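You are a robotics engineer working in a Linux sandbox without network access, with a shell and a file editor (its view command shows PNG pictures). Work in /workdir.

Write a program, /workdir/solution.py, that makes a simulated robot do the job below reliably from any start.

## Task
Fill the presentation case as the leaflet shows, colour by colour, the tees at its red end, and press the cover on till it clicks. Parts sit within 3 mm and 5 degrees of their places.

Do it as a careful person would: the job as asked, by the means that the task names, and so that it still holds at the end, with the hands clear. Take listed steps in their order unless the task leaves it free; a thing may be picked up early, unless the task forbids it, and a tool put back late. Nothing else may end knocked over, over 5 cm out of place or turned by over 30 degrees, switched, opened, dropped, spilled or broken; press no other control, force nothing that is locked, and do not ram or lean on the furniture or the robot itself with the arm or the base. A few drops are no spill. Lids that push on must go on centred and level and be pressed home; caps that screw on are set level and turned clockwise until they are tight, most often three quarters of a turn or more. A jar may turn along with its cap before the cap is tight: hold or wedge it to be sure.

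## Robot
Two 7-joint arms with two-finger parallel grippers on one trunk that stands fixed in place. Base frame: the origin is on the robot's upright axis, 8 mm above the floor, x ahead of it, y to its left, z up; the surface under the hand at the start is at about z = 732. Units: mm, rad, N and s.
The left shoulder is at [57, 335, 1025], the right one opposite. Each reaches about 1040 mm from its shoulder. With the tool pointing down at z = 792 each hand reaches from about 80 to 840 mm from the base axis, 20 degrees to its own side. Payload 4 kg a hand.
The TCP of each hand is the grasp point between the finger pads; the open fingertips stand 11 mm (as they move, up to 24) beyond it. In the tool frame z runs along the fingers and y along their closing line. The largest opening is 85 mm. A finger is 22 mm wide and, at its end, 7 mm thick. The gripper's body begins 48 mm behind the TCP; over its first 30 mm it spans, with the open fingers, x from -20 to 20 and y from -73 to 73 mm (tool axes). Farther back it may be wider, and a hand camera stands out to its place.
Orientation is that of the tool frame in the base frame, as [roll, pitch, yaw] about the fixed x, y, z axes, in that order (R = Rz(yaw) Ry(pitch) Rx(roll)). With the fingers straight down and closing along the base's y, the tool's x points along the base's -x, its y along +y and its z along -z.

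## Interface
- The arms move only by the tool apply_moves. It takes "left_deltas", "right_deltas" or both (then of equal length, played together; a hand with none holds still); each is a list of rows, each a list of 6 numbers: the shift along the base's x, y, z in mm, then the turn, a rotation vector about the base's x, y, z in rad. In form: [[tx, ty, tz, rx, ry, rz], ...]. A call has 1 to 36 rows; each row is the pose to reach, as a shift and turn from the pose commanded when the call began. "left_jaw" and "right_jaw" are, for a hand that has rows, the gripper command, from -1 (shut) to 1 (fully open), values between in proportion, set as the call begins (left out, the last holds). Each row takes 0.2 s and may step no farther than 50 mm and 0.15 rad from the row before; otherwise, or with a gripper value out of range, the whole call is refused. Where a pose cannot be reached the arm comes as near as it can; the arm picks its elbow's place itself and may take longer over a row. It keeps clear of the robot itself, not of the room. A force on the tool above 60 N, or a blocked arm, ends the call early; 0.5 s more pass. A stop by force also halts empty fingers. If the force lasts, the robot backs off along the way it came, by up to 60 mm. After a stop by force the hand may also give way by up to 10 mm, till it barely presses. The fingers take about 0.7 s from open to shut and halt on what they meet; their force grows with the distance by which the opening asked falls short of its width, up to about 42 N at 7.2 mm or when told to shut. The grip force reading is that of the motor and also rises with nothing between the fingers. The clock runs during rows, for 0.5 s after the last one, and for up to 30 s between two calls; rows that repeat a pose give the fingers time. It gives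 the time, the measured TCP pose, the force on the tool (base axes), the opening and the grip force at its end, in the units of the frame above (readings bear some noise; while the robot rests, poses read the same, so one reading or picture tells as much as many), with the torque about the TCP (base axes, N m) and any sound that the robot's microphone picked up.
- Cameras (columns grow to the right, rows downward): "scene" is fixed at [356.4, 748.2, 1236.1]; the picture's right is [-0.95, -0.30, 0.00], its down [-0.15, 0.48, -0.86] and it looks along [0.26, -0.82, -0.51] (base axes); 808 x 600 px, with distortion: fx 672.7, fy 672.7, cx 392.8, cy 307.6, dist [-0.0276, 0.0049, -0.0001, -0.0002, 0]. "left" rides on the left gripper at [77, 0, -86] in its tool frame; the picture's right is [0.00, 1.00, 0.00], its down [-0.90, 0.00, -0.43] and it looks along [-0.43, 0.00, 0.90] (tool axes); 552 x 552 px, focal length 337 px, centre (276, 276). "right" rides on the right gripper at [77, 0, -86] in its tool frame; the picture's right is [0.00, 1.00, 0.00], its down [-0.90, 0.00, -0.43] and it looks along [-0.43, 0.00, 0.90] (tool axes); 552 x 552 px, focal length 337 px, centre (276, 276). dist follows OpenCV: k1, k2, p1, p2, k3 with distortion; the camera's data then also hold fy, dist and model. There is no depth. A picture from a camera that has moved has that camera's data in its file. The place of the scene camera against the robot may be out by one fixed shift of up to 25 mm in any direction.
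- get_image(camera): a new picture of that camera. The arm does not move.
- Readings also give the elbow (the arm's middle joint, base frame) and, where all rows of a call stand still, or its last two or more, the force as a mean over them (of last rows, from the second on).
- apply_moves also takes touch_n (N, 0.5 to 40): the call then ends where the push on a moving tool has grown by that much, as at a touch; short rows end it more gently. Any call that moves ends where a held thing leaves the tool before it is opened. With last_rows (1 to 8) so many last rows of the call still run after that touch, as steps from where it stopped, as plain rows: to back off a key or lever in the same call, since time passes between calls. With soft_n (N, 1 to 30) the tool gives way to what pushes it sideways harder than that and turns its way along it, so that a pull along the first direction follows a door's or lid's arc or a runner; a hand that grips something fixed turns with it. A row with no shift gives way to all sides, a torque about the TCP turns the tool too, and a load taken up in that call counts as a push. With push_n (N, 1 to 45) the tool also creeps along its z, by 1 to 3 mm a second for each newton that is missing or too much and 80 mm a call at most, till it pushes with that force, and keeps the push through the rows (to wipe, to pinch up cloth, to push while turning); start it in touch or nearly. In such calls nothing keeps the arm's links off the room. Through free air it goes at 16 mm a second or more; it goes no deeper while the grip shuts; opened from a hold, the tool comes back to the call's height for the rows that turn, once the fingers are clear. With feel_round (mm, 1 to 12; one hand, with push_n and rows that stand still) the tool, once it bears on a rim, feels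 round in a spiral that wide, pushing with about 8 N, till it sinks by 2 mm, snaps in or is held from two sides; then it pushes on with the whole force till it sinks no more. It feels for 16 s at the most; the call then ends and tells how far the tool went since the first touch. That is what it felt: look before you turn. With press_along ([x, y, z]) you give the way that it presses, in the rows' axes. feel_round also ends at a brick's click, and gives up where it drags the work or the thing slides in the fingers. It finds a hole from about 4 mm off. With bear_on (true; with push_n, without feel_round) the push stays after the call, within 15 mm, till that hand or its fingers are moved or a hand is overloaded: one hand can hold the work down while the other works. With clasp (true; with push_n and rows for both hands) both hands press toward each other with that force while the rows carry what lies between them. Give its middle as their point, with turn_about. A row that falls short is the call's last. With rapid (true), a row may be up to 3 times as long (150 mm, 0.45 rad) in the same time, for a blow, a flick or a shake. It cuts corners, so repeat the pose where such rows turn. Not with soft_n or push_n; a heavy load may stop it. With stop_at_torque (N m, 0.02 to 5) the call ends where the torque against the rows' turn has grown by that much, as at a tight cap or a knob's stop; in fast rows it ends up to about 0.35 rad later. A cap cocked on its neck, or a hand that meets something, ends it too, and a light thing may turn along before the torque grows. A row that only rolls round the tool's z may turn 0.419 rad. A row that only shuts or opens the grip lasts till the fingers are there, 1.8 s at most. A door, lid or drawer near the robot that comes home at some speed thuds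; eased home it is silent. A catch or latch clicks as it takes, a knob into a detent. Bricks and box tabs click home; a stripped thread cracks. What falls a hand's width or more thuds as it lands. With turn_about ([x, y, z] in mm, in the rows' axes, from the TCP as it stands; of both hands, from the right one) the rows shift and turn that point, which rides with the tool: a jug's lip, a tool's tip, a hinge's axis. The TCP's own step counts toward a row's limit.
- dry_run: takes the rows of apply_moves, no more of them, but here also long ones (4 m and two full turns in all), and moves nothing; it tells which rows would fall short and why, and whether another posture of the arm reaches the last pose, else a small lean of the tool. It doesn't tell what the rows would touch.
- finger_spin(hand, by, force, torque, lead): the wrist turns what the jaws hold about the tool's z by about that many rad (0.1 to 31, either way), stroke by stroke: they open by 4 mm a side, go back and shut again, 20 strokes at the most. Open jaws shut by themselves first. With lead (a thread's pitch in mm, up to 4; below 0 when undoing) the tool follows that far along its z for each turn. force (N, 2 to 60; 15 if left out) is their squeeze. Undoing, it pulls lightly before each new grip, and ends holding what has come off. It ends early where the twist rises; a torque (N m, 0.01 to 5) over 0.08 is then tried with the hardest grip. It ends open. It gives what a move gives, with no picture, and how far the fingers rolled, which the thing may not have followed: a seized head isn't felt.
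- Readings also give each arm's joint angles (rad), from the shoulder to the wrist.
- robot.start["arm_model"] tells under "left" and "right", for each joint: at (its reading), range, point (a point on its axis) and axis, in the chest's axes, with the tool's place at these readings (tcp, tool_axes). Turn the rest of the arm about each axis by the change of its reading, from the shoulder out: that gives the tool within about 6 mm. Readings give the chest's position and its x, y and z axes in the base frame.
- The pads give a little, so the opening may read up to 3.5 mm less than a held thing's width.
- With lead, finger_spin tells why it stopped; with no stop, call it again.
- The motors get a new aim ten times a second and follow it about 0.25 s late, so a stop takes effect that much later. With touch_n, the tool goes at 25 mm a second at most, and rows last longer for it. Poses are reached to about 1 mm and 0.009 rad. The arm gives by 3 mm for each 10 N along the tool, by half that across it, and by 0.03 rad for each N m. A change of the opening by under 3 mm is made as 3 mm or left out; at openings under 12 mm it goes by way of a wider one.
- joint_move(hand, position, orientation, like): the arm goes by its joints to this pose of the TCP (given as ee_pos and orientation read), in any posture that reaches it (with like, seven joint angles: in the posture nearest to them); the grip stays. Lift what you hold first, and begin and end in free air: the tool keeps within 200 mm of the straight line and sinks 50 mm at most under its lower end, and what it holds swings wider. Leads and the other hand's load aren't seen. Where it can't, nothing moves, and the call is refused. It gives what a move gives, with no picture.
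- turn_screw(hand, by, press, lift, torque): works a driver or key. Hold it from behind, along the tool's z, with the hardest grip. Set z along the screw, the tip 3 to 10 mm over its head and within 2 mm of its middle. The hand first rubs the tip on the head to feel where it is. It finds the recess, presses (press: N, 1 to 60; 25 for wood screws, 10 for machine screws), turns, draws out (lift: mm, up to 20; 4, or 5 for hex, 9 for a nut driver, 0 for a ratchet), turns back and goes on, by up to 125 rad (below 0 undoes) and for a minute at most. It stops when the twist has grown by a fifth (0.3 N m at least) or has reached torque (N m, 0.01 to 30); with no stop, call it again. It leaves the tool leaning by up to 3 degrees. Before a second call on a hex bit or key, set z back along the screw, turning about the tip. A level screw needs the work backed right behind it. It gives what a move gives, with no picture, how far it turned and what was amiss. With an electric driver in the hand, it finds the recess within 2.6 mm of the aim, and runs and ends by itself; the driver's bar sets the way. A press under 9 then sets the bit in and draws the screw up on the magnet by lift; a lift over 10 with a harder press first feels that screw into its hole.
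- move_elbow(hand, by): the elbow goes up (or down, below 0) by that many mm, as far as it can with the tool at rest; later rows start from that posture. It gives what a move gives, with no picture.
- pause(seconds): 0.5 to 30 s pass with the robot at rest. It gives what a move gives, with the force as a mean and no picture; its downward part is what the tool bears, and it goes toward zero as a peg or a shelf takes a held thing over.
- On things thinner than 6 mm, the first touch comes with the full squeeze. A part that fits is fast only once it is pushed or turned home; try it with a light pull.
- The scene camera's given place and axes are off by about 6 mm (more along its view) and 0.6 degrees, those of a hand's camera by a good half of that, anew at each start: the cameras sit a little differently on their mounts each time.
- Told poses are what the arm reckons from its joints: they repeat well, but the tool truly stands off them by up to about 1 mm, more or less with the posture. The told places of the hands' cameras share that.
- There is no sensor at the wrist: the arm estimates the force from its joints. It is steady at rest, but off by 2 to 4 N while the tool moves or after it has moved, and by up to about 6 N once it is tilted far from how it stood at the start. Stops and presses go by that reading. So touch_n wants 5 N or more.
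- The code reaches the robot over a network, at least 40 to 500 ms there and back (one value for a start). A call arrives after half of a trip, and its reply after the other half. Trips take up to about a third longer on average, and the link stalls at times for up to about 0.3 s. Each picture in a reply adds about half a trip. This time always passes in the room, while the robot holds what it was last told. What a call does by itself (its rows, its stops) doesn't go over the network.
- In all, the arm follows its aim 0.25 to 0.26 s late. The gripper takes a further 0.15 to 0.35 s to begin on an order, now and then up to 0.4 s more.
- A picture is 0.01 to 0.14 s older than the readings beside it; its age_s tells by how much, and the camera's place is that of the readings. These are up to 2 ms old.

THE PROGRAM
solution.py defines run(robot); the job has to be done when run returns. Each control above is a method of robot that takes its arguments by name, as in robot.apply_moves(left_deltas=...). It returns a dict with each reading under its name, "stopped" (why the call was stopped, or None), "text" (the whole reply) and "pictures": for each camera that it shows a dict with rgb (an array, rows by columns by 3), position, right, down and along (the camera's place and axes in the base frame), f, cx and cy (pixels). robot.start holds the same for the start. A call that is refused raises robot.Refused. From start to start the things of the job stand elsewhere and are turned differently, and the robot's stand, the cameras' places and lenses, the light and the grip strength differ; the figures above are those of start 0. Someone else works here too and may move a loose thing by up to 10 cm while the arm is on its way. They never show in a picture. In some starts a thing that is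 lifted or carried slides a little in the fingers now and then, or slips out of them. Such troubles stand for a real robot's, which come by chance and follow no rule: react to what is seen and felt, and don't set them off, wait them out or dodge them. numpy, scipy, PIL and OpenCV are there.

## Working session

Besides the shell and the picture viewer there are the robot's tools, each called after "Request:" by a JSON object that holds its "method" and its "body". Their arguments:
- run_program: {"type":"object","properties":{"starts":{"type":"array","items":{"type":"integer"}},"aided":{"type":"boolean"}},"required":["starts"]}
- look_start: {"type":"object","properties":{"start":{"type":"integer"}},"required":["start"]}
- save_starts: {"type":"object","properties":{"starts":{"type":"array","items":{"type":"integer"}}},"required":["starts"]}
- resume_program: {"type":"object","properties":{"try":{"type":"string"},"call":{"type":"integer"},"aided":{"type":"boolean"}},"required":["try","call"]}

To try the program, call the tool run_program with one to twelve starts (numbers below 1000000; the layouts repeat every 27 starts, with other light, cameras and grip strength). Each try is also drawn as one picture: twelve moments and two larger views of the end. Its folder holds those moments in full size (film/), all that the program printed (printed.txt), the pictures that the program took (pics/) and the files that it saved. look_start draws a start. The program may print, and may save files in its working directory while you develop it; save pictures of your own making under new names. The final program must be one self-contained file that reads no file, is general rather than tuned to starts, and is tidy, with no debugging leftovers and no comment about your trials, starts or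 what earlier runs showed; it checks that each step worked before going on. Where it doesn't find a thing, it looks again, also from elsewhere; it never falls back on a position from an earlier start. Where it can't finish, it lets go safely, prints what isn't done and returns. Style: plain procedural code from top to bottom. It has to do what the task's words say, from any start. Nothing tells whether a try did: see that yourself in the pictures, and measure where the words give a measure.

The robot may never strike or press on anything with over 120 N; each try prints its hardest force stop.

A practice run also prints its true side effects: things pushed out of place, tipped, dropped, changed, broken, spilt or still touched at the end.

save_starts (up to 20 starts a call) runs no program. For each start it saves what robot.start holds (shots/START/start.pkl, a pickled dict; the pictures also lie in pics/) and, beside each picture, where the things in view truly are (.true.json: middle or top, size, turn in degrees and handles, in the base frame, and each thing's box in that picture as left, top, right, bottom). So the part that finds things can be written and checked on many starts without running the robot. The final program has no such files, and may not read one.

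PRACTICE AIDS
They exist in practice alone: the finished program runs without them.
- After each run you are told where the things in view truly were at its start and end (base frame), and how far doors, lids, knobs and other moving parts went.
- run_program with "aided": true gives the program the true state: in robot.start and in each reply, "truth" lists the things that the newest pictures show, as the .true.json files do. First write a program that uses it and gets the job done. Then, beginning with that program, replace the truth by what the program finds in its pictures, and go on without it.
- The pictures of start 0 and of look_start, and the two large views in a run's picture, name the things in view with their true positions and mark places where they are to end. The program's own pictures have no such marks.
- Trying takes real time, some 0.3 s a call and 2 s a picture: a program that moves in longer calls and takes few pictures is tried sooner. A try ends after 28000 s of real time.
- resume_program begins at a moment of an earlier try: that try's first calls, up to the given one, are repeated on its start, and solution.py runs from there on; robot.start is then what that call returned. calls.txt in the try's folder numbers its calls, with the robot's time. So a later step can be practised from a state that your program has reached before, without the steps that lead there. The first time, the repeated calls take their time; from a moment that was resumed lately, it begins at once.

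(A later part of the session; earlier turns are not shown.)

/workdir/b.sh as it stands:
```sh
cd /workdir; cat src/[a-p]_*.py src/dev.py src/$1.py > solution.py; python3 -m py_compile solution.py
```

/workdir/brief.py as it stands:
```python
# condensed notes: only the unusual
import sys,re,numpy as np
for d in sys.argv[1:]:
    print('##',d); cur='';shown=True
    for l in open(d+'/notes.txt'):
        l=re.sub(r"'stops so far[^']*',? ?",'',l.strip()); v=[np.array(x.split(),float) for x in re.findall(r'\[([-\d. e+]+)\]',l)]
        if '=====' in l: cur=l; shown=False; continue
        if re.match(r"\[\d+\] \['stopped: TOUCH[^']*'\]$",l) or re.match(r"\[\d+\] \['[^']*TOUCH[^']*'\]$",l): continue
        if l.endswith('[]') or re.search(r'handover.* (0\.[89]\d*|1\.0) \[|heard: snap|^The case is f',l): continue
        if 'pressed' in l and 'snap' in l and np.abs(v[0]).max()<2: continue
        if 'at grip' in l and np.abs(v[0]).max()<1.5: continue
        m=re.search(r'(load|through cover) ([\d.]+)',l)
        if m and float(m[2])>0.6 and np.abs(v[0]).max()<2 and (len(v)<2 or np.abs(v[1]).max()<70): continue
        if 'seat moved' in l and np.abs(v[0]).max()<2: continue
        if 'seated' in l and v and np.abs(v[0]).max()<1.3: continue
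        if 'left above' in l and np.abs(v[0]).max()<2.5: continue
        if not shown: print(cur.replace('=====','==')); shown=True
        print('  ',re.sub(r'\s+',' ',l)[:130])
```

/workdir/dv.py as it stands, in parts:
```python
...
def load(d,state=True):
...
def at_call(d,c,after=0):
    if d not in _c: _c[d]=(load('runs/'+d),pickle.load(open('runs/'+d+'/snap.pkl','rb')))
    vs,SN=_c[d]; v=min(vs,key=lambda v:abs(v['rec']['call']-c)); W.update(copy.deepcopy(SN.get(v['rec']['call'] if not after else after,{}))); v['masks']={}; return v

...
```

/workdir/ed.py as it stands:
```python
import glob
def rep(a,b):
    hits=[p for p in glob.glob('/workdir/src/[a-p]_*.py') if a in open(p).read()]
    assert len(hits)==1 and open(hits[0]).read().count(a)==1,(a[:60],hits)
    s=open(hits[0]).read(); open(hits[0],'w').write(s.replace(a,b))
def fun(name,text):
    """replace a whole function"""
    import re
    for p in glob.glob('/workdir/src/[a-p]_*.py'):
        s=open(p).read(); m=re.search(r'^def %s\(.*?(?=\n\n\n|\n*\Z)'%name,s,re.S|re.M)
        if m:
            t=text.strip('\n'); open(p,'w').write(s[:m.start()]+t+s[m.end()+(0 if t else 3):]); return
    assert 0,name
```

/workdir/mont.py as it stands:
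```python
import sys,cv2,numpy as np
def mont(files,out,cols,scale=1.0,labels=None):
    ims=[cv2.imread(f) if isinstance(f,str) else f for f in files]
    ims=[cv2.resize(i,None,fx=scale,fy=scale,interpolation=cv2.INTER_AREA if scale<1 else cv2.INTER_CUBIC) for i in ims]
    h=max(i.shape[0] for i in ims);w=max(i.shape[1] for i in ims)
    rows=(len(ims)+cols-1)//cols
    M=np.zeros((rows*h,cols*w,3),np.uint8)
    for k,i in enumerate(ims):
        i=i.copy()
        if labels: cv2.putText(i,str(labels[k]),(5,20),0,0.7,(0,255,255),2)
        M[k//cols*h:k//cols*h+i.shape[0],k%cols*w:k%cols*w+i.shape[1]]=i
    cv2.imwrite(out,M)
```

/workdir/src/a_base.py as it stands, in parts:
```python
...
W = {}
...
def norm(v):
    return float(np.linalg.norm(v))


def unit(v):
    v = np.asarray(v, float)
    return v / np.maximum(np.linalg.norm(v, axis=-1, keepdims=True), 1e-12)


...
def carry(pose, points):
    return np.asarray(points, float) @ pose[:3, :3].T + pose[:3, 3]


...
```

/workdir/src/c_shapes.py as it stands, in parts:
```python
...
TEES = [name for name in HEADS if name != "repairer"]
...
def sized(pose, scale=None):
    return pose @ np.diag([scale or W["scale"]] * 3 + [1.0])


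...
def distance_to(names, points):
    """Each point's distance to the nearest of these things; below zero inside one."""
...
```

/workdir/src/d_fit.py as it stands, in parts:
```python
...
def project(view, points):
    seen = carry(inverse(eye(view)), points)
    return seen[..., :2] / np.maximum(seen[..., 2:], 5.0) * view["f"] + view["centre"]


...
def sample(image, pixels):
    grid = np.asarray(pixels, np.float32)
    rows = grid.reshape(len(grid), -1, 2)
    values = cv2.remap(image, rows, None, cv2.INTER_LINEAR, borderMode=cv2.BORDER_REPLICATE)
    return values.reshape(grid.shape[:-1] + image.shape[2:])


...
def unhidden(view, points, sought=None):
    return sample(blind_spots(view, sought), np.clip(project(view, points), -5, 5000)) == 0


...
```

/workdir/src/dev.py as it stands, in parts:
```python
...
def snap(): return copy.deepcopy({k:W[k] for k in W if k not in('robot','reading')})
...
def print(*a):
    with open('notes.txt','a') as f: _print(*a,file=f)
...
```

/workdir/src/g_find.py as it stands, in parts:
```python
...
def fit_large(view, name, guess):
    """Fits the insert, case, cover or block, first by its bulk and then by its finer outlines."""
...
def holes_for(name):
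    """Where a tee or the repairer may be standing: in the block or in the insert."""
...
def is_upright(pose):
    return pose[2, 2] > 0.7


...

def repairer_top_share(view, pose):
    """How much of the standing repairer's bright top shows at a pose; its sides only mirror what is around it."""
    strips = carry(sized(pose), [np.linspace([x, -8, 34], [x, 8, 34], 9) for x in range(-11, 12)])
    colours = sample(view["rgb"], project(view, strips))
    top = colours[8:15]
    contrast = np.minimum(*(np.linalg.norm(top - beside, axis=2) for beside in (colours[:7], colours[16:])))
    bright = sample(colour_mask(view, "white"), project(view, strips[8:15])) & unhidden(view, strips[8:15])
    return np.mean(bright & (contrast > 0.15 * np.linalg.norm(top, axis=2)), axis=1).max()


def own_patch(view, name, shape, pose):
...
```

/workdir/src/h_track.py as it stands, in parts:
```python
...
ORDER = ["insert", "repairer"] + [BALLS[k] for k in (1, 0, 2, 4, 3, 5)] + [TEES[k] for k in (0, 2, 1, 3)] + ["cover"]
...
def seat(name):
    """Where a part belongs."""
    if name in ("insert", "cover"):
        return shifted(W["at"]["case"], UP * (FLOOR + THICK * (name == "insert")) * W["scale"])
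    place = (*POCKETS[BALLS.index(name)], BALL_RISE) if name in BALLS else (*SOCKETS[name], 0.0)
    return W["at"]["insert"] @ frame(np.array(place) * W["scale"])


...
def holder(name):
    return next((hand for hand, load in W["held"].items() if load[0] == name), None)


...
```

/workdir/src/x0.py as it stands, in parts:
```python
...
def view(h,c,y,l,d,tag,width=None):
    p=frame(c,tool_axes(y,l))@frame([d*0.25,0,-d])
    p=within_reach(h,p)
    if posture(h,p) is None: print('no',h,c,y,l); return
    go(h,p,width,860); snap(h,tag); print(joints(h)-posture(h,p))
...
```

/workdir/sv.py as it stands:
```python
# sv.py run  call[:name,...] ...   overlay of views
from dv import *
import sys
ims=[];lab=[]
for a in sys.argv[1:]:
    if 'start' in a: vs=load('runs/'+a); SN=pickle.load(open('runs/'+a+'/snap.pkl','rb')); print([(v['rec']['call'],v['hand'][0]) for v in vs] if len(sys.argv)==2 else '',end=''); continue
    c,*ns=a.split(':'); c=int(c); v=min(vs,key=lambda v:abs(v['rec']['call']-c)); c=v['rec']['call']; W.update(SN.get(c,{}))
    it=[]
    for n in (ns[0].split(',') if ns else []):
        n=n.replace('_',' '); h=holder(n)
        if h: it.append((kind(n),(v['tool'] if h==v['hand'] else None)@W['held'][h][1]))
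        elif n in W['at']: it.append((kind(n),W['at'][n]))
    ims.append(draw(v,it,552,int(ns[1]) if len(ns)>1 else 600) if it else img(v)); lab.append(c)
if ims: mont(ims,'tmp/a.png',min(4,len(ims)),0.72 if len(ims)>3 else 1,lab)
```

Request:
{"method": "run_program", "body": {"starts": [100,101,102,103,104,105,106,107,108,109,110,111], "aided": true}}

```text
start 100: the program ran to its end; ended at 518 s after 253 calls; force stops 0; side effects: none; picture: runs/027_start100/film.png
truly, at the start (base frame, mm): presentation case middle [509.0, -37.0, 747.0], turned -145.0 degrees; green insert middle [346.0, 197.0, 752.0], turned -29.0 degrees; white lake ball middle [679.0, 228.0, 759.0], turned 73.0 degrees; yellow lake ball middle [613.0, 293.0, 759.0], turned 72.0 degrees; white lake ball middle [614.0, 162.0, 759.0], turned 74.0 degrees; orange lake ball middle [613.0, 228.0, 759.0], turned 73.0 degrees; pink lake ball middle [680.0, 163.0, 759.0], turned 74.0 degrees; orange lake ball middle [678.0, 294.0, 759.0], turned 71.0 degrees; pitch mark repairer middle [722.0, -230.0, 762.0], turned -79.0 degrees; red castle tee middle [746.0, -354.0, 754.0], turned -79.0 degrees; blue castle tee middle [615.0, -201.0, 738.0], turned -176.0 degrees; yellow castle tee middle [754.0, -394.0, 760.0], turned -79.0 degrees; pink castle tee middle [738.0, -313.0, 763.0], turned -79.0 degrees; clear cover middle [448.0, -306.0, 775.0], turned -12.0 degrees; ball rest middle [646.0, 228.0, 737.0], turned -89.0 degrees; tee block middle [738.0, -313.0, 744.0], turned -79.0 degrees
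truly, at the end (base frame, mm): presentation case middle [508.0, -36.0, 747.0], turned -144.0 degrees; green insert middle [509.0, -35.0, 763.0], turned -144.0 degrees; white lake ball middle [507.0, -68.0, 777.0], turned 48.0 degrees; yellow lake ball middle [545.0, -41.0, 777.0], turned 37.0 degrees; white lake ball middle [583.0, -13.0, 777.0], turned 60.0 degrees; orange lake ball middle [553.0, 28.0, 777.0], turned 137.0 degrees; pink lake ball middle [515.0, 0.0, 777.0], turned 18.0 degrees; orange lake ball middle [477.0, -27.0, 777.0], turned 58.0 degrees; pitch mark repairer middle [487.0, -95.0, 771.0], turned 35.0 degrees; red castle tee middle [424.0, -52.0, 763.0], turned -54.0 degrees; blue castle tee middle [438.0, -72.0, 766.0], turned 125.0 degrees; yellow castle tee middle [452.0, -91.0, 769.0], turned -55.0 degrees; pink castle tee middle [467.0, -111.0, 772.0], turned -23.0 degrees; clear cover middle [508.0, -36.0, 787.0], turned 35.0 degrees

start 101: the program ran to its end; ended at 597 s after 268 calls; force stops 0; side effects: none; picture: runs/027_start101/film.png
truly, at the start (base frame, mm): presentation case middle [654.0, -80.0, 755.0], turned -64.0 degrees; green insert middle [421.0, 139.0, 760.0], turned 53.0 degrees; white lake ball middle [758.0, 170.0, 766.0], turned 72.0 degrees; yellow lake ball middle [694.0, 233.0, 766.0], turned 74.0 degrees; white lake ball middle [694.0, 105.0, 766.0], turned 71.0 degrees; orange lake ball middle [694.0, 169.0, 766.0], turned 73.0 degrees; pink lake ball middle [758.0, 105.0, 766.0], turned 74.0 degrees; orange lake ball middle [758.0, 234.0, 766.0], turned 70.0 degrees; pitch mark repairer middle [594.0, -321.0, 770.0], turned -87.0 degrees; red castle tee middle [785.0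, -395.0, 746.0], turned 170.0 degrees; blue castle tee middle [593.0, -252.0, 746.0], turned -83.0 degrees; yellow castle tee middle [601.0, -486.0, 768.0], turned -87.0 degrees; pink castle tee middle [598.0, -404.0, 771.0], turned -87.0 degrees; clear cover middle [375.0, -254.0, 783.0], turned 131.0 degrees; ball rest middle [726.0, 169.0, 746.0], turned -90.0 degrees; tee block middle [598.0, -404.0, 752.0], turned -87.0 degrees
truly, at the end (base frame, mm): presentation case middle [658.0, -80.0, 755.0], turned -64.0 degrees; green insert middle [658.0, -79.0, 772.0], turned -63.0 degrees; white lake ball middle [689.0, -86.0, 785.0], turned 158.0 degrees; yellow lake ball middle [669.0, -45.0, 785.0], turned 63.0 degrees; white lake ball middle [648.0, -3.0, 785.0], turned 47.0 degrees; orange lake ball middle [603.0, -26.0, 785.0], turned 70.0 degrees; pink lake ball middle [624.0, -67.0, 785.0], turned 13.0 degrees; orange lake ball middle [645.0, -108.0, 785.0], turned 126.0 degrees; pitch mark repairer middle [713.0, -109.0, 779.0], turned -64.0 degrees; red castle tee middle [660.0, -164.0, 772.0], turned -54.0 degrees; blue castle tee middle [682.0, -154.0, 774.0], turned 26.0 degrees; yellow castle tee middle [704.0, -143.0, 777.0], turned 5.0 degrees; pink castle tee middle [725.0, -132.0, 780.0], turned -32.0 degrees; clear cover middle [658.0, -80.0, 794.0], turned 116.0 degrees; tee block middle [598.0, -404.0, 752.0], turned -87.0 degrees

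start 102: the program ran to its end; ended at 667 s after 297 calls; force stops 0; side effects: none; picture: runs/027_start102/film.png
truly, at the start (base frame, mm): presentation case middle [447.0, -133.0, 750.0], turned -6.0 degrees; green insert middle [418.0, 117.0, 756.0], turned 34.0 degrees; white lake ball middle [716.0, 257.0, 763.0], turned 87.0 degrees; yellow lake ball middle [638.0, 303.0, 763.0], turned 88.0 degrees; white lake ball middle [672.0, 178.0, 763.0], turned 86.0 degrees; orange lake ball middle [655.0, 240.0, 763.0], turned 87.0 degrees; pink lake ball middle [733.0, 194.0, 763.0], turned 88.0 degrees; orange lake ball middle [699.0, 319.0, 763.0], turned 87.0 degrees; pitch mark repairer middle [684.0, -221.0, 766.0], turned -92.0 degrees; red castle tee middle [627.0, -357.0, 741.0], turned 50.0 degrees; blue castle tee middle [745.0, -226.0, 741.0], turned 75.0 degrees; yellow castle tee middle [678.0, -398.0, 764.0], turned -92.0 degrees; pink castle tee middle [681.0, -310.0, 767.0], turned -92.0 degrees; clear cover middle [461.0, -401.0, 780.0], turned -67.0 degrees; tee block middle [681.0, -310.0, 747.0], turned -92.0 degrees
truly, at the end (base frame, mm): presentation case middle [447.0, -133.0, 750.0], turned -7.0 degrees; green insert middle [447.0, -133.0, 768.0], turned -7.0 degrees; white lake ball middle [472.0, -109.0, 782.0], turned 31.0 degrees; yellow lake ball middle [422.0, -103.0, 782.0], turned 40.0 degrees; white lake ball middle [372.0, -97.0, 782.0], turned 39.0 degrees; orange lake ball middle [366.0, -151.0, 782.0], turned 31.0 degrees; pink lake ball middle [416.0, -156.0, 782.0], turned 82.0 degrees; orange lake ball middle [465.0, -162.0, 782.0], turned 30.0 degrees; pitch mark repairer middle [507.0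, -102.0, 776.0], turned -6.0 degrees; red castle tee middle [525.0, -180.0, 768.0], turned 14.0 degrees; blue castle tee middle [528.0, -155.0, 771.0], turned -167.0 degrees; yellow castle tee middle [531.0, -130.0, 774.0], turned -108.0 degrees; pink castle tee middle [535.0, -104.0, 777.0], turned -46.0 degrees; clear cover middle [447.0, -133.0, 793.0], turned -7.0 degrees; tee block middle [681.0, -311.0, 747.0], turned -92.0 degrees

start 103: the program ran to its end; ended at 611 s after 267 calls; force stops 0; side effects: none; picture: runs/027_start103/film.png
truly, at the start (base frame, mm): presentation case middle [621.0, -42.0, 751.0], turned 16.0 degrees; green insert middle [503.0, 168.0, 757.0], turned 158.0 degrees; white lake ball middle [774.0, 242.0, 764.0], turned 73.0 degrees; yellow lake ball middle [709.0, 309.0, 764.0], turned 74.0 degrees; white lake ball middle [712.0, 174.0, 764.0], turned 73.0 degrees; orange lake ball middle [711.0, 241.0, 764.0], turned 73.0 degrees; pink lake ball middle [775.0, 175.0, 764.0], turned 73.0 degrees; orange lake ball middle [772.0, 310.0, 764.0], turned 74.0 degrees; pitch mark repairer middle [746.0, -229.0, 767.0], turned -84.0 degrees; red castle tee middle [834.0, -283.0, 742.0], turned 163.0 degrees; blue castle tee middle [809.0, -189.0, 742.0], turned -61.0 degrees; yellow castle tee middle [766.0, -402.0, 765.0], turned -84.0 degrees; pink castle tee middle [756.0, -316.0, 768.0], turned -84.0 degrees; clear cover middle [503.0, -314.0, 781.0], turned 9.0 degrees; ball rest middle [742.0, 242.0, 741.0], turned -89.0 degrees; tee block middle [756.0, -316.0, 748.0], turned -84.0 degrees
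truly, at the end (base frame, mm): presentation case middle [620.0, -44.0, 751.0], turned 16.0 degrees; green insert middle [619.0, -43.0, 769.0], turned 16.0 degrees; white lake ball middle [632.0, -12.0, 783.0], turned 100.0 degrees; yellow lake ball middle [585.0, -25.0, 783.0], turned 31.0 degrees; white lake ball middle [538.0, -39.0, 783.0], turned -20.0 degrees; orange lake ball middle [553.0, -90.0, 783.0], turned 70.0 degrees; pink lake ball middle [600.0, -76.0, 783.0], turned 39.0 degrees; orange lake ball middle [647.0, -63.0, 783.0], turned 119.0 degrees; pitch mark repairer middle [661.0, 9.0, 776.0], turned 16.0 degrees; red castle tee middle [708.0, -57.0, 769.0], turned 42.0 degrees; blue castle tee middle [701.0, -32.0, 771.0], turned 96.0 degrees; yellow castle tee middle [695.0, -8.0, 774.0], turned -85.0 degrees; pink castle tee middle [688.0, 17.0, 777.0], turned -33.0 degrees; clear cover middle [620.0, -44.0, 793.0], turned 16.0 degrees

start 104: the program ran to its end; ended at 230 s after 105 calls; force stops 0; side effects: none; picture: runs/027_start104/film.png
truly, at the start (base frame, mm): presentation case middle [668.0, -46.0, 764.0], turned 21.0 degrees; green insert middle [475.0, 161.0, 770.0], turned -179.0 degrees; white lake ball middle [799.0, 226.0, 777.0], turned 78.0 degrees; yellow lake ball middle [729.0, 283.0, 777.0], turned 79.0 degrees; white lake ball middle [743.0, 155.0, 777.0], turned 78.0 degrees; orange lake ball middle [736.0, 219.0, 777.0], turned 79.0 degrees; pink lake ball middle [806.0, 161.0, 777.0], turned 77.0 degrees; orange lake ball middle [792.0, 290.0, 777.0], turned 80.0 degrees; pitch mark repairer middle [767.0, -217.0, 780.0], turned -88.0 degrees; red castle tee middle [773.0, -346.0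, 772.0], turned -88.0 degrees; blue castle tee middle [763.0, -162.0, 755.0], turned 6.0 degrees; yellow castle tee middle [774.0, -389.0, 778.0], turned -88.0 degrees; pink castle tee middle [771.0, -304.0, 781.0], turned -88.0 degrees; clear cover middle [563.0, -308.0, 794.0], turned 161.0 degrees; ball rest middle [768.0, 222.0, 755.0], turned -84.0 degrees; tee block middle [771.0, -303.0, 761.0], turned -88.0 degrees
truly, at the end (base frame, mm): presentation case middle [668.0, -46.0, 764.0], turned 21.0 degrees; green insert middle [668.0, -47.0, 782.0], turned 21.0 degrees; white lake ball middle [799.0, 226.0, 777.0], turned 78.0 degrees; yellow lake ball middle [729.0, 283.0, 777.0], turned 79.0 degrees; white lake ball middle [743.0, 155.0, 777.0], turned 78.0 degrees; orange lake ball middle [736.0, 219.0, 777.0], turned 79.0 degrees; pink lake ball middle [806.0, 161.0, 777.0], turned 77.0 degrees; orange lake ball middle [792.0, 290.0, 777.0], turned 80.0 degrees; pitch mark repairer middle [767.0, -217.0, 780.0], turned -88.0 degrees; red castle tee middle [773.0, -346.0, 772.0], turned -88.0 degrees; blue castle tee middle [763.0, -162.0, 755.0], turned 6.0 degrees; yellow castle tee middle [774.0, -389.0, 778.0], turned -88.0 degrees; pink castle tee middle [771.0, -304.0, 781.0], turned -88.0 degrees; clear cover middle [563.0, -308.0, 794.0], turned 161.0 degrees

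start 105: the program ran to its end; ended at 583 s after 270 calls; force stops 0; side effects: none; picture: runs/027_start105/film.png
truly, at the start (base frame, mm): presentation case middle [470.0, 12.0, 749.0], turned -27.0 degrees; green insert middle [506.0, 272.0, 755.0], turned 158.0 degrees; white lake ball middle [779.0, 248.0, 762.0], turned 74.0 degrees; yellow lake ball middle [711.0, 311.0, 762.0], turned 73.0 degrees; white lake ball middle [715.0, 181.0, 762.0], turned 74.0 degrees; orange lake ball middle [713.0, 246.0, 762.0], turned 74.0 degrees; pink lake ball middle [780.0, 183.0, 762.0], turned 75.0 degrees; orange lake ball middle [777.0, 313.0, 762.0], turned 72.0 degrees; pitch mark repairer middle [680.0, -221.0, 764.0], turned -109.0 degrees; red castle tee middle [819.0, -295.0, 741.0], turned -180.0 degrees; blue castle tee middle [749.0, -81.0, 741.0], turned -156.0 degrees; yellow castle tee middle [626.0, -379.0, 762.0], turned -109.0 degrees; pink castle tee middle [653.0, -301.0, 765.0], turned -109.0 degrees; clear cover middle [458.0, -265.0, 778.0], turned 111.0 degrees; tee block middle [653.0, -301.0, 747.0], turned -109.0 degrees
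truly, at the end (base frame, mm): presentation case middle [470.0, 12.0, 749.0], turned -27.0 degrees; green insert middle [469.0, 12.0, 766.0], turned -28.0 degrees; white lake ball middle [499.0, 25.0, 780.0], turned 28.0 degrees; yellow lake ball middle [458.0, 47.0, 780.0], turned 26.0 degrees; white lake ball middle [417.0, 69.0, 780.0], turned 26.0 degrees; orange lake ball middle [393.0, 24.0, 780.0], turned 15.0 degrees; pink lake ball middle [434.0, 2.0, 780.0], turned 77.0 degrees; orange lake ball middle [476.0, -20.0, 780.0], turned 5.0 degrees; pitch mark repairer middle [532.0, 19.0, 774.0], turned -28.0 degrees; red castle tee middle [522.0, -57.0, 766.0], turned 155.0 degrees; blue castle tee middle [533.0, -35.0, 769.0], turned 63.0 degrees; yellow castle tee middle [545.0, -13.0, 772.0], turned 22.0 degrees; pink castle tee middle [556.0, 8.0, 775.0], turned -67.0 degrees; clear cover middle [470.0, 12.0, 789.0], turned 153.0 degrees; tee block middle [652.0, -302.0, 747.0], turned -109.0 degrees

start 106: the program ran to its end; ended at 636 s after 282 calls; force stops 0; side effects: none; picture: runs/027_start106/film.png
truly, at the start (base frame, mm): presentation case middle [495.0, -13.0, 759.0], turned -180.0 degrees; green insert middle [420.0, 245.0, 764.0], turned -83.0 degrees; white lake ball middle [694.0, 294.0, 771.0], turned 88.0 degrees; yellow lake ball middle [615.0, 342.0, 771.0], turned 88.0 degrees; white lake ball middle [652.0, 211.0, 771.0], turned 88.0 degrees; orange lake ball middle [633.0, 276.0, 771.0], turned 88.0 degrees; pink lake ball middle [713.0, 229.0, 771.0], turned 88.0 degrees; orange lake ball middle [675.0, 359.0, 771.0], turned 88.0 degrees; pitch mark repairer middle [702.0, -115.0, 774.0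], turned -83.0 degrees; red castle tee middle [643.0, -269.0, 750.0], turned 48.0 degrees; blue castle tee middle [682.0, -176.0, 750.0], turned -166.0 degrees; yellow castle tee middle [722.0, -285.0, 772.0], turned -83.0 degrees; pink castle tee middle [712.0, -201.0, 775.0], turned -83.0 degrees; clear cover middle [461.0, -252.0, 788.0], turned -171.0 degrees; ball rest middle [664.0, 285.0, 749.0], turned -74.0 degrees; tee block middle [712.0, -201.0, 756.0], turned -83.0 degrees
truly, at the end (base frame, mm): presentation case middle [494.0, -13.0, 759.0], turned -180.0 degrees; green insert middle [495.0, -14.0, 776.0], turned -180.0 degrees; white lake ball middle [474.0, -40.0, 790.0], turned 38.0 degrees; yellow lake ball middle [522.0, -40.0, 790.0], turned 38.0 degrees; white lake ball middle [570.0, -40.0, 790.0], turned 57.0 degrees; orange lake ball middle [570.0, 12.0, 790.0], turned 56.0 degrees; pink lake ball middle [522.0, 12.0, 790.0], turned 98.0 degrees; orange lake ball middle [474.0, 12.0, 790.0], turned 58.0 degrees; pitch mark repairer middle [441.0, -50.0, 784.0], turned 180.0 degrees; red castle tee middle [414.0, 23.0, 776.0], turned 20.0 degrees; blue castle tee middle [414.0, -1.0, 779.0], turned 90.0 degrees; yellow castle tee middle [414.0, -27.0, 782.0], turned -50.0 degrees; pink castle tee middle [415.0, -52.0, 785.0], turned -40.0 degrees; clear cover middle [494.0, -13.0, 800.0], turned -180.0 degrees; ball rest middle [664.0, 285.0, 749.0], turned -74.0 degrees

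start 107: the program ran to its end; ended at 633 s after 285 calls; force stops 0; side effects: none; picture: runs/027_start107/film.png
truly, at the start (base frame, mm): presentation case middle [607.0, -114.0, 747.0], turned 179.0 degrees; green insert middle [421.0, 189.0, 753.0], turned -54.0 degrees; white lake ball middle [729.0, 221.0, 760.0], turned 77.0 degrees; yellow lake ball middle [661.0, 281.0, 760.0], turned 82.0 degrees; white lake ball middle [673.0, 149.0, 760.0], turned 72.0 degrees; orange lake ball middle [667.0, 215.0, 760.0], turned 77.0 degrees; pink lake ball middle [735.0, 155.0, 760.0], turned 79.0 degrees; orange lake ball middle [723.0, 286.0, 760.0], turned 76.0 degrees; pitch mark repairer middle [743.0, -223.0, 763.0], turned -87.0 degrees; red castle tee middle [784.0, -281.0, 739.0], turned 175.0 degrees; blue castle tee middle [623.0, -253.0, 739.0], turned -2.0 degrees; yellow castle tee middle [753.0, -390.0, 761.0], turned -87.0 degrees; pink castle tee middle [748.0, -307.0, 763.0], turned -87.0 degrees; clear cover middle [568.0, -422.0, 776.0], turned -108.0 degrees; ball rest middle [698.0, 218.0, 738.0], turned -85.0 degrees; tee block middle [748.0, -307.0, 745.0], turned -87.0 degrees
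truly, at the end (base frame, mm): presentation case middle [606.0, -113.0, 747.0], turned 180.0 degrees; green insert middle [607.0, -114.0, 764.0], turned 180.0 degrees; white lake ball middle [586.0, -139.0, 778.0], turned 27.0 degrees; yellow lake ball middle [633.0, -139.0, 778.0], turned -179.0 degrees; white lake ball middle [680.0, -139.0, 778.0], turned 62.0 degrees; orange lake ball middle [680.0, -89.0, 778.0], turned 157.0 degrees; pink lake ball middle [633.0, -88.0, 778.0], turned 99.0 degrees; orange lake ball middle [586.0, -88.0, 778.0], turned 146.0 degrees; pitch mark repairer middle [554.0, -149.0, 772.0], turned 0.0 degrees; red castle tee middle [527.0, -77.0, 764.0], turned 11.0 degrees; blue castle tee middle [528.0, -101.0, 767.0], turned 89.0 degrees; yellow castle tee middle [528.0, -125.0, 770.0], turned -101.0 degrees; pink castle tee middle [528.0, -150.0, 773.0], turned 39.0 degrees; clear cover middle [606.0, -113.0, 788.0], turned 0.0 degrees

start 108: the program ran to its end; ended at 725 s after 288 calls; force stops 0; side effects: none; picture: runs/027_start108/film.png
truly, at the start (base frame, mm): presentation case middle [502.0, -27.0, 747.0], turned -76.0 degrees; green insert middle [507.0, 278.0, 752.0], turned -84.0 degrees; white lake ball middle [734.0, 282.0, 759.0], turned 87.0 degrees; yellow lake ball middle [657.0, 328.0, 759.0], turned 86.0 degrees; white lake ball middle [689.0, 205.0, 759.0], turned 87.0 degrees; orange lake ball middle [673.0, 266.0, 759.0], turned 87.0 degrees; pink lake ball middle [750.0, 220.0, 759.0], turned 84.0 degrees; orange lake ball middle [718.0, 344.0, 759.0], turned 89.0 degrees; pitch mark repairer middle [739.0, -124.0, 762.0], turned -78.0 degrees; red castle tee middle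 [672.0, -226.0, 738.0], turned 151.0 degrees; blue castle tee middle [679.0, -167.0, 738.0], turned -112.0 degrees; yellow castle tee middle [775.0, -292.0, 760.0], turned -78.0 degrees; pink castle tee middle [758.0, -209.0, 763.0], turned -78.0 degrees; clear cover middle [497.0, -330.0, 776.0], turned -121.0 degrees; tee block middle [757.0, -209.0, 744.0], turned -78.0 degrees; ball rest middle [703.0, 274.0, 737.0], turned -76.0 degrees
truly, at the end (base frame, mm): presentation case middle [504.0, -27.0, 747.0], turned -76.0 degrees; green insert middle [504.0, -26.0, 764.0], turned -76.0 degrees; white lake ball middle [535.0, -40.0, 778.0], turned 111.0 degrees; yellow lake ball middle [523.0, 7.0, 778.0], turned 39.0 degrees; white lake ball middle [511.0, 53.0, 778.0], turned 101.0 degrees; orange lake ball middle [460.0, 41.0, 778.0], turned 70.0 degrees; pink lake ball middle [472.0, -6.0, 778.0], turned 28.0 degrees; orange lake ball middle [484.0, -53.0, 778.0], turned -47.0 degrees; pitch mark repairer middle [553.0, -69.0, 772.0], turned -75.0 degrees; red castle tee middle [488.0, -114.0, 764.0], turned 108.0 degrees; blue castle tee middle [512.0, -108.0, 767.0], turned 40.0 degrees; yellow castle tee middle [536.0, -102.0, 770.0], turned 45.0 degrees; pink castle tee middle [560.0, -96.0, 773.0], turned -26.0 degrees; clear cover middle [504.0, -27.0, 788.0], turned -76.0 degrees

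start 109: the program ran to its end; ended at 710 s after 278 calls; force stops 0; side effects: none; picture: runs/027_start109/film.png
truly, at the start (base frame, mm): presentation case middle [462.0, -91.0, 764.0], turned 155.0 degrees; green insert middle [420.0, 186.0, 770.0], turned -40.0 degrees; white lake ball middle [766.0, 217.0, 776.0], turned 85.0 degrees; yellow lake ball middle [687.0, 265.0, 776.0], turned 81.0 degrees; white lake ball middle [716.0, 139.0, 776.0], turned 90.0 degrees; orange lake ball middle [702.0, 202.0, 776.0], turned 85.0 degrees; pink lake ball middle [780.0, 153.0, 776.0], turned 80.0 degrees; orange lake ball middle [751.0, 280.0, 776.0], turned 90.0 degrees; pitch mark repairer middle [762.0, -224.0, 780.0], turned -101.0 degrees; red castle tee middle [603.0, -265.0, 755.0], turned 23.0 degrees; blue castle tee middle [658.0, -260.0, 755.0], turned 141.0 degrees; yellow castle tee middle [730.0, -397.0, 778.0], turned -101.0 degrees; pink castle tee middle [745.0, -311.0, 781.0], turned -101.0 degrees; clear cover middle [388.0, -339.0, 794.0], turned 157.0 degrees; ball rest middle [734.0, 209.0, 754.0], turned -77.0 degrees
truly, at the end (base frame, mm): presentation case middle [462.0, -90.0, 764.0], turned 155.0 degrees; green insert middle [462.0, -91.0, 782.0], turned 155.0 degrees; white lake ball middle [431.0, -106.0, 796.0], turned 20.0 degrees; yellow lake ball middle [476.0, -127.0, 796.0], turned 36.0 degrees; white lake ball middle [521.0, -148.0, 796.0], turned 45.0 degrees; orange lake ball middle [543.0, -99.0, 796.0], turned -140.0 degrees; pink lake ball middle [498.0, -78.0, 796.0], turned 87.0 degrees; orange lake ball middle [454.0, -58.0, 796.0], turned 66.0 degrees; pitch mark repairer middle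 [396.0, -102.0, 790.0], turned 155.0 degrees; red castle tee middle [402.0, -21.0, 782.0], turned -5.0 degrees; blue castle tee middle [392.0, -44.0, 785.0], turned 65.0 degrees; yellow castle tee middle [382.0, -67.0, 788.0], turned -134.0 degrees; pink castle tee middle [371.0, -91.0, 791.0], turned -45.0 degrees; clear cover middle [462.0, -90.0, 806.0], turned 155.0 degrees

start 110: the program ran to its end; ended at 679 s after 309 calls; force stops 0; side effects: none; picture: runs/027_start110/film.png
truly, at the start (base frame, mm): presentation case middle [530.0, 79.0, 758.0], turned -175.0 degrees; green insert middle [409.0, 259.0, 764.0], turned 10.0 degrees; white lake ball middle [737.0, 351.0, 771.0], turned 70.0 degrees; yellow lake ball middle [675.0, 418.0, 771.0], turned 63.0 degrees; white lake ball middle [669.0, 290.0, 771.0], turned 76.0 degrees; orange lake ball middle [672.0, 354.0, 771.0], turned 70.0 degrees; pink lake ball middle [735.0, 287.0, 771.0], turned 63.0 degrees; orange lake ball middle [740.0, 415.0, 771.0], turned 76.0 degrees; pitch mark repairer middle [733.0, -93.0, 774.0], turned -93.0 degrees; red castle tee middle [651.0, -138.0, 749.0], turned 155.0 degrees; blue castle tee middle [729.0, 23.0, 749.0], turned -53.0 degrees; yellow castle tee middle [723.0, -270.0, 772.0], turned -93.0 degrees; pink castle tee middle [728.0, -182.0, 775.0], turned -93.0 degrees; clear cover middle [494.0, -211.0, 788.0], turned 59.0 degrees; ball rest middle [705.0, 353.0, 748.0], turned -92.0 degrees; tee block middle [728.0, -182.0, 755.0], turned -93.0 degrees
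truly, at the end (base frame, mm): presentation case middle [530.0, 81.0, 758.0], turned -175.0 degrees; green insert middle [531.0, 81.0, 776.0], turned -175.0 degrees; white lake ball middle [511.0, 52.0, 790.0], turned 14.0 degrees; yellow lake ball middle [561.0, 56.0, 790.0], turned 8.0 degrees; white lake ball middle [611.0, 61.0, 790.0], turned 42.0 degrees; orange lake ball middle [606.0, 114.0, 790.0], turned 55.0 degrees; pink lake ball middle [556.0, 110.0, 790.0], turned 7.0 degrees; orange lake ball middle [507.0, 105.0, 790.0], turned 122.0 degrees; pitch mark repairer middle [479.0, 38.0, 784.0], turned -175.0 degrees; red castle tee middle [445.0, 111.0, 776.0], turned 27.0 degrees; blue castle tee middle [446.0, 85.0, 779.0], turned 93.0 degrees; yellow castle tee middle [448.0, 61.0, 782.0], turned -135.0 degrees; pink castle tee middle [451.0, 35.0, 785.0], turned -45.0 degrees; clear cover middle [530.0, 81.0, 801.0], turned -175.0 degrees; ball rest middle [705.0, 353.0, 748.0], turned -92.0 degrees

start 111: the program ran to its end; ended at 553 s after 266 calls; force stops 0; side effects: none; picture: runs/027_start111/film.png
truly, at the start (base frame, mm): presentation case middle [505.0, -58.0, 754.0], turned -115.0 degrees; green insert middle [467.0, 265.0, 760.0], turned -161.0 degrees; white lake ball middle [764.0, 259.0, 766.0], turned 60.0 degrees; yellow lake ball middle [714.0, 336.0, 766.0], turned 56.0 degrees; white lake ball middle [686.0, 211.0, 766.0], turned 64.0 degrees; orange lake ball middle [699.0, 274.0, 766.0], turned 60.0 degrees; pink lake ball middle [750.0, 197.0, 766.0], turned 65.0 degrees; orange lake ball middle [778.0, 322.0, 766.0], turned 53.0 degrees; pitch mark repairer middle [704.0, -214.0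, 769.0], turned -89.0 degrees; red castle tee middle [785.0, -288.0, 746.0], turned -9.0 degrees; blue castle tee middle [657.0, -121.0, 746.0], turned 115.0 degrees; yellow castle tee middle [707.0, -382.0, 768.0], turned -89.0 degrees; pink castle tee middle [706.0, -299.0, 770.0], turned -89.0 degrees; clear cover middle [436.0, -326.0, 783.0], turned -168.0 degrees; tee block middle [706.0, -299.0, 751.0], turned -89.0 degrees; ball rest middle [732.0, 266.0, 745.0], turned -103.0 degrees
truly, at the end (base frame, mm): presentation case middle [506.0, -60.0, 754.0], turned -115.0 degrees; green insert middle [507.0, -60.0, 771.0], turned -115.0 degrees; white lake ball middle [521.0, -89.0, 785.0], turned 65.0 degrees; yellow lake ball middle [541.0, -46.0, 785.0], turned 2.0 degrees; white lake ball middle [560.0, -3.0, 785.0], turned 61.0 degrees; orange lake ball middle [514.0, 18.0, 785.0], turned 127.0 degrees; pink lake ball middle [495.0, -25.0, 785.0], turned 22.0 degrees; orange lake ball middle [475.0, -68.0, 785.0], turned -22.0 degrees; pitch mark repairer middle [518.0, -122.0, 779.0], turned -114.0 degrees; red castle tee middle [441.0, -117.0, 771.0], turned 64.0 degrees; blue castle tee middle [462.0, -127.0, 774.0], turned 155.0 degrees; yellow castle tee middle [486.0, -136.0, 777.0], turned -15.0 degrees; pink castle tee middle [507.0, -147.0, 780.0], turned -44.0 degrees; clear cover middle [506.0, -60.0, 795.0], turned -115.0 degrees; tee block middle [706.0, -300.0, 751.0], turned -89.0 degrees
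```

```bash
cd /workdir && grep -c "has clicked home" runs/027_*/notes.txt | tr '\n' ' '; python3 brief.py runs/027_* | grep -v "load [01]\.\(9\|0 \|8\)" | grep -v "== \|END"
```

```text
runs/027_start100/notes.txt:1 runs/027_start101/notes.txt:1 runs/027_start102/notes.txt:1 runs/027_start103/notes.txt:1 runs/027_start104/notes.txt:0 runs/027_start105/notes.txt:1 runs/027_start106/notes.txt:1 runs/027_start107/notes.txt:1 runs/027_start108/notes.txt:1 runs/027_start109/notes.txt:1 runs/027_start110/notes.txt:1 runs/027_start111/notes.txt:1 ## runs/027_start100
   200 left above [ 0.64 -0.21 2.82] [0.2 0.3 2.9]
## runs/027_start101
   63 seated insert [-2.15 -0.89 0.88]
   171 load 0.52 [ 0.49 -0.35 0. ] [0.31 3.59 0.05]
   263 left above [ 0.77 -0.23 4.6 ] [-1.6 -1. 0. ]
   265 pressed [2.96 0.16 3.32] {'snap'}
## runs/027_start102
   178 load 0.58 [-0.59 -0.04 0. ] [ 4.23 10.81 -0.05]
   [191] ['stopped in row 7 (right hand): the held thing left the tool']
   Trying again: the blue tee has left the fingers
   Trying again: the blue tee was not seen under the hand
   225 left above [ 0.29 -0.6 25.07] [ 0.1 -3.1 0.2]
   229 left above [ 0.8 -0.19 5.28] [ 1.8 -0.7 0.5]
   293 left above [0.62 0.36 2.71] [ 1.4 -0.5 -2.1]
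## runs/027_start103
   231 handover [465. 100. 810.68] 0.73 [-0.06 0.64 -1.36] [-0. 0. -0.]
   263 left above [-0.14 0.25 2.54] [ 0. -0.4 0.4]
## runs/027_start104
   Trying again: the repairer was not seen under the hand
   Trying again: the repairer was not seen under the hand
   Trying again: the repairer was not seen under the hand
   Trying again: the repairer was not seen under the hand
   Trying again: the repairer was not seen under the hand
   Trying again: the repairer was not seen under the hand
   Trying again: the repairer was not seen under the hand
   Trying again: the repairer was not seen under the hand
   Giving up: the repairer could not be put in its place
   Not in place: repairer, yellow ball 2, white ball 1, white ball 3, pink ball 5, orange ball 4, orange ball 6, pink tee, blue tee, 
## runs/027_start105
   174 load 0.58 [ 0.79 -0.06 0. ] [-0.43 9.09 -0.17]
   203 left above [-0.45 -0.06 2.52] [ 1.1 -1.7 0.8]
## runs/027_start106
   260 seated yellow tee None
## runs/027_start107
   Trying again: the place for the orange ball 4 was not seen under the hand
   Trying again: the place for the orange ball 4 was not seen under the hand
   281 left above [0.23 0.52 3.11] [ 1.1 -0.7 -1.7]
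## runs/027_start108
   Trying again: the fingers missed the blue tee
## runs/027_start109
   Trying again: the repairer was not seen under the hand
   Trying again: the repairer was not seen under the hand
## runs/027_start110
   [71] ['stopped in row 10 (right hand): the held thing left the tool']
   Trying again: the repairer has left the fingers
   [81] ['stopped in row 6 (right hand): the held thing left the tool']
   Trying again: the repairer has left the fingers
   Trying again: the repairer is not where it was
   Trying again: the blue tee is not where it was
   227 handover [460. 255. 818.54] 0.61 [ 2.05 -0.43 1.28] [ 0. -0. -0.]
   Trying again: the cover is not where it was
   304 pressed [ 3.15 1.08 -2.3 ] {'snap'}
## runs/027_start111
   157 seat moved [-0.45 0.39 -2.03]
```

```bash
cd /workdir && for s in 104 109 107 108; do grep -B2 -m1 "Trying again" runs/027_start$s/notes.txt | cut -c1-120; done; python3 sv.py 027_start104; echo; python3 sv.py 027_start104 66:repairer:30 68:repairer:30 70:repairer:30 027_start109 66:repairer:30 027_start106 260:yellow_tee:40 027_start107 142:insert:10 027_start102 197:blue_tee:40 027_start101 63:insert:10
```

```text
  49 seated insert [-0.87 -0.69  0.27]
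  64 ===== repairer 128.2
Trying again: the repairer was not seen under the hand
  49 seated insert [-1.03  0.55  0.11]
  64 ===== repairer 148.9
Trying again: the repairer was not seen under the hand
  140 at grip left [-0.23  0.14  0.83] lean 0.0
  144 load 0.92 [-0.07 -0.31 -0.24] [0. 0. 0.]
Trying again: the place for the orange ball 4 was not seen under the hand
  180 ===== blue tee 429.0
  184 at grip right [-0.11 -0.1   0.87] lean 0.0
Trying again: the fingers missed the blue tee
[(3, 'r'), (5, 'r'), (7, 'r'), (10, 'l'), (12, 'l'), (14, 'l'), (16, 'l'), (18, 'l'), (20, 'l'), (22, 'l'), (24, 'l'), (26, 'l'), (28, 'l'), (30, 'l'), (32, 'l'), (39, 'l'), (49, 'l'), (52, 'r'), (54, 'r'), (56, 'r'), (58, 'r'), (60, 'r'), (62, 'r'), (64, 'r'), (66, 'r'), (68, 'r'), (70, 'r'), (73, 'r'), (76, 'r'), (78, 'r'), (80, 'r'), (82, 'r'), (85, 'r'), (88, 'r'), (90, 'r'), (92, 'r'), (94, 'r'), (96, 'r'), (99, 'r'), (102, 'r'), (104, 'r')]
```

View /workdir/tmp/a.png

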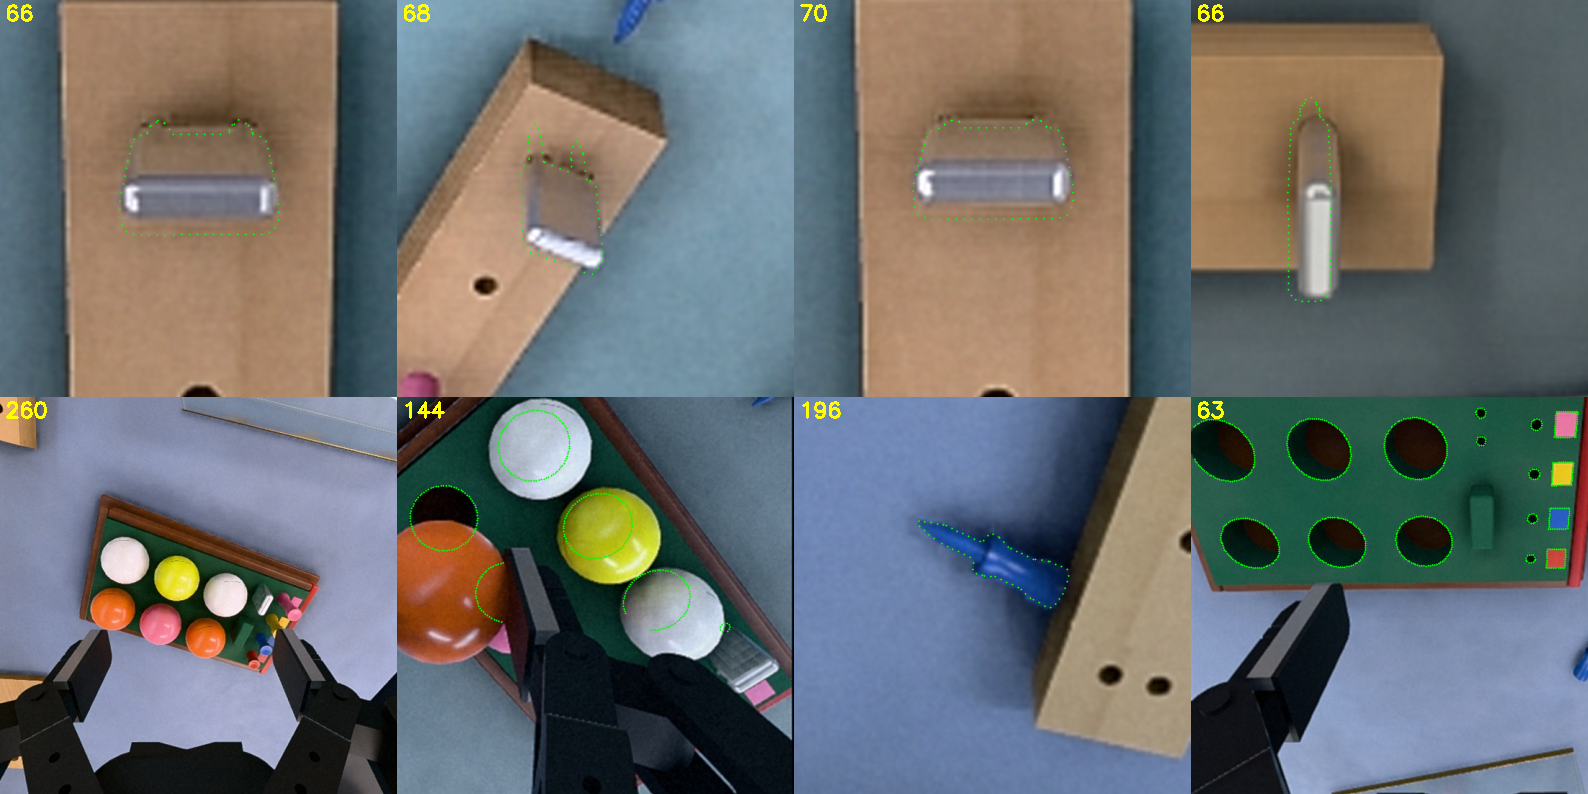

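```bash
cd /workdir && cat > tmp/e1.py <<'EOF'
from ed import *
fun('repairer_top_share','''
def repairer_top_share(view, pose):
    """How much of the standing repairer's grey top shows at a pose; its sides only mirror what is around it."""
    strips = carry(sized(pose), [np.linspace([x, -8, 34], [x, 8, 34], 9) for x in range(-11, 12)])
    colours = sample(view["rgb"], project(view, strips))
    top = colours[8:15]
    brighter = np.minimum(*((top - beside).max(axis=2) for beside in (colours[:7], colours[16:])))
    shows = (brighter > 0.18 * top.max(axis=2)) & (top.min(axis=2) > 0.68 * top.max(axis=2))
    return np.mean(shows & unhidden(view, strips[8:15]), axis=1).max()
''')
EOF
./py tmp/e1.py; sh b.sh x5; cat > tmp/q2.py <<'EOF'
from dv import *
import sys
for d in sys.argv[1:]:
    vs=load(d); SN=pickle.load(open(d+'/snap.pkl','rb')); o=[]; fal=[]; err=None; ins=[]
    for v in vs:
        c=v['rec']['call']; W.update(copy.deepcopy(SN[max(c,30)]))
        t=v['rec']['truth'] or []; t=t.get('things',[]) if isinstance(t,dict) else t
        x=[x for x in t if x['name']=='pitch mark repairer']; P=W['at'].get('repairer')
        if holder('cover'): break
        if P is not None and x and is_upright(P) and norm((v['tool']-P)[:2,3])<20 and not v['held']:
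            o.append(repairer_top_share(v,P))
            if err is None: err=(np.array(x[0]['centre'])-P[:3,3])@unit((P-W['at']['block'])[:3,3]*[1,1,0])
        if 'block' in W['at'] and not holder('repairer') and not holder('insert'):
            fal+=[(round(float(repairer_top_share(v,h)),2),c) for h in holes_for('repairer') if (P is None or norm((h-P)[:3,3])>20) and (not x or norm(h[:3,3]-x[0]['centre'])>20) and distance_to(set(TEES)&set(W['at']),h[:3,3])>5]
        if v['hand'] in v['held'] and v['held'][v['hand']][0] in ORDER[1:-1] and norm((v['tool']-seat(v['held'][v['hand']][0]))[:2,3])<30:
            ins.append(round(float(fit_large(v,'insert',W['at']['insert'])[1]),2))
    print(d[5:],np.array(o[:4]),err and round(err,1),sorted(fal)[-2:],'insert',sorted(ins)[:3])
EOF
(./py tmp/q2.py runs/027* > /tmp/o1 & ./py tmp/q2.py runs/021* runs/022* > /tmp/o2; wait); cat /tmp/o1 /tmp/o2
```

```text
027_start100 [1. 1.] 1.4 [(0.0, 237), (0.0, 237)] insert [1.0, 1.0, 1.0]
027_start101 [1. 1.] 1.2 [(0.0, 251), (0.0, 251)] insert [0.98, 0.98, 1.0]
027_start102 [1. 1.] 0.4 [(0.0, 281), (0.0, 281)] insert [1.0, 1.0, 1.0]
027_start103 [1. 1.] 1.4 [(0.0, 251), (0.0, 251)] insert [1.0, 1.0, 1.0]
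027_start104 [1. 1. 1. 1.] 1.8 [(0.0, 102), (0.0, 104)] insert []
027_start105 [1. 1. 1.] 1.6 [(0.0, 254), (0.0, 254)] insert [1.0, 1.0, 1.0]
027_start106 [1. 1.] 1.3 [(0.0, 266), (0.0, 266)] insert [0.99, 1.0, 1.0]
027_start107 [1. 1.] 2.8 [(0.0, 269), (0.11, 216)] insert [0.0, 0.0, 0.94]
027_start108 [1. 1.] 1.4 [(0.0, 272), (0.0, 272)] insert [1.0, 1.0, 1.0]
027_start109 [1. 1. 1. 1.] 1.3 [(0.0, 262), (0.0, 262)] insert [0.97, 1.0, 1.0]
027_start110 [1. 1.] 1.2 [(0.0, 290), (0.0, 290)] insert [0.99, 0.99, 1.0]
027_start111 [1. 1.] 2.0 [(0.0, 250), (0.33, 63)] insert [0.96, 0.96, 0.97]
021_start23 [1. 1.] 2.5 [(0.0, 272), (0.0, 272)] insert [1.0, 1.0, 1.0]
021_start24 [1. 1. 1.] 1.9 [(0.0, 266), (0.89, 58)] insert [0.96, 0.96, 0.97]
021_start25 [1. 1.] 1.7 [(0.0, 222), (0.0, 224)] insert [0.98, 1.0, 1.0]
021_start26 [1. 1.] 1.1 [(0.0, 271), (0.0, 271)] insert [0.0, 0.92, 0.97]
021_start29 [1. 1.] 1.7 [(0.0, 251), (0.0, 251)] insert [0.92, 0.93, 0.95]
021_start30 [1. 1.] 1.6 [(0.0, 258), (0.44, 59)] insert [0.99, 1.0, 1.0]
021_start43 [1. 1.] 2.8 [(0.0, 266), (0.0, 266)] insert [0.99, 1.0, 1.0]
021_start44 [1. 1.] 0.7 [(0.0, 255), (0.0, 255)] insert [1.0, 1.0, 1.0]
022_start25 [1. 1.] 2.0 [(0.0, 207), (0.0, 210)] insert [0.97, 0.98, 1.0]
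022_start52 [1. 1.] 1.5 [(0.0, 268), (0.0, 268)] insert [0.96, 1.0, 1.0]
022_start79 [1. 1.] 1.7 [(0.0, 199), (0.0, 202)] insert [0.97, 0.98, 0.99]
```

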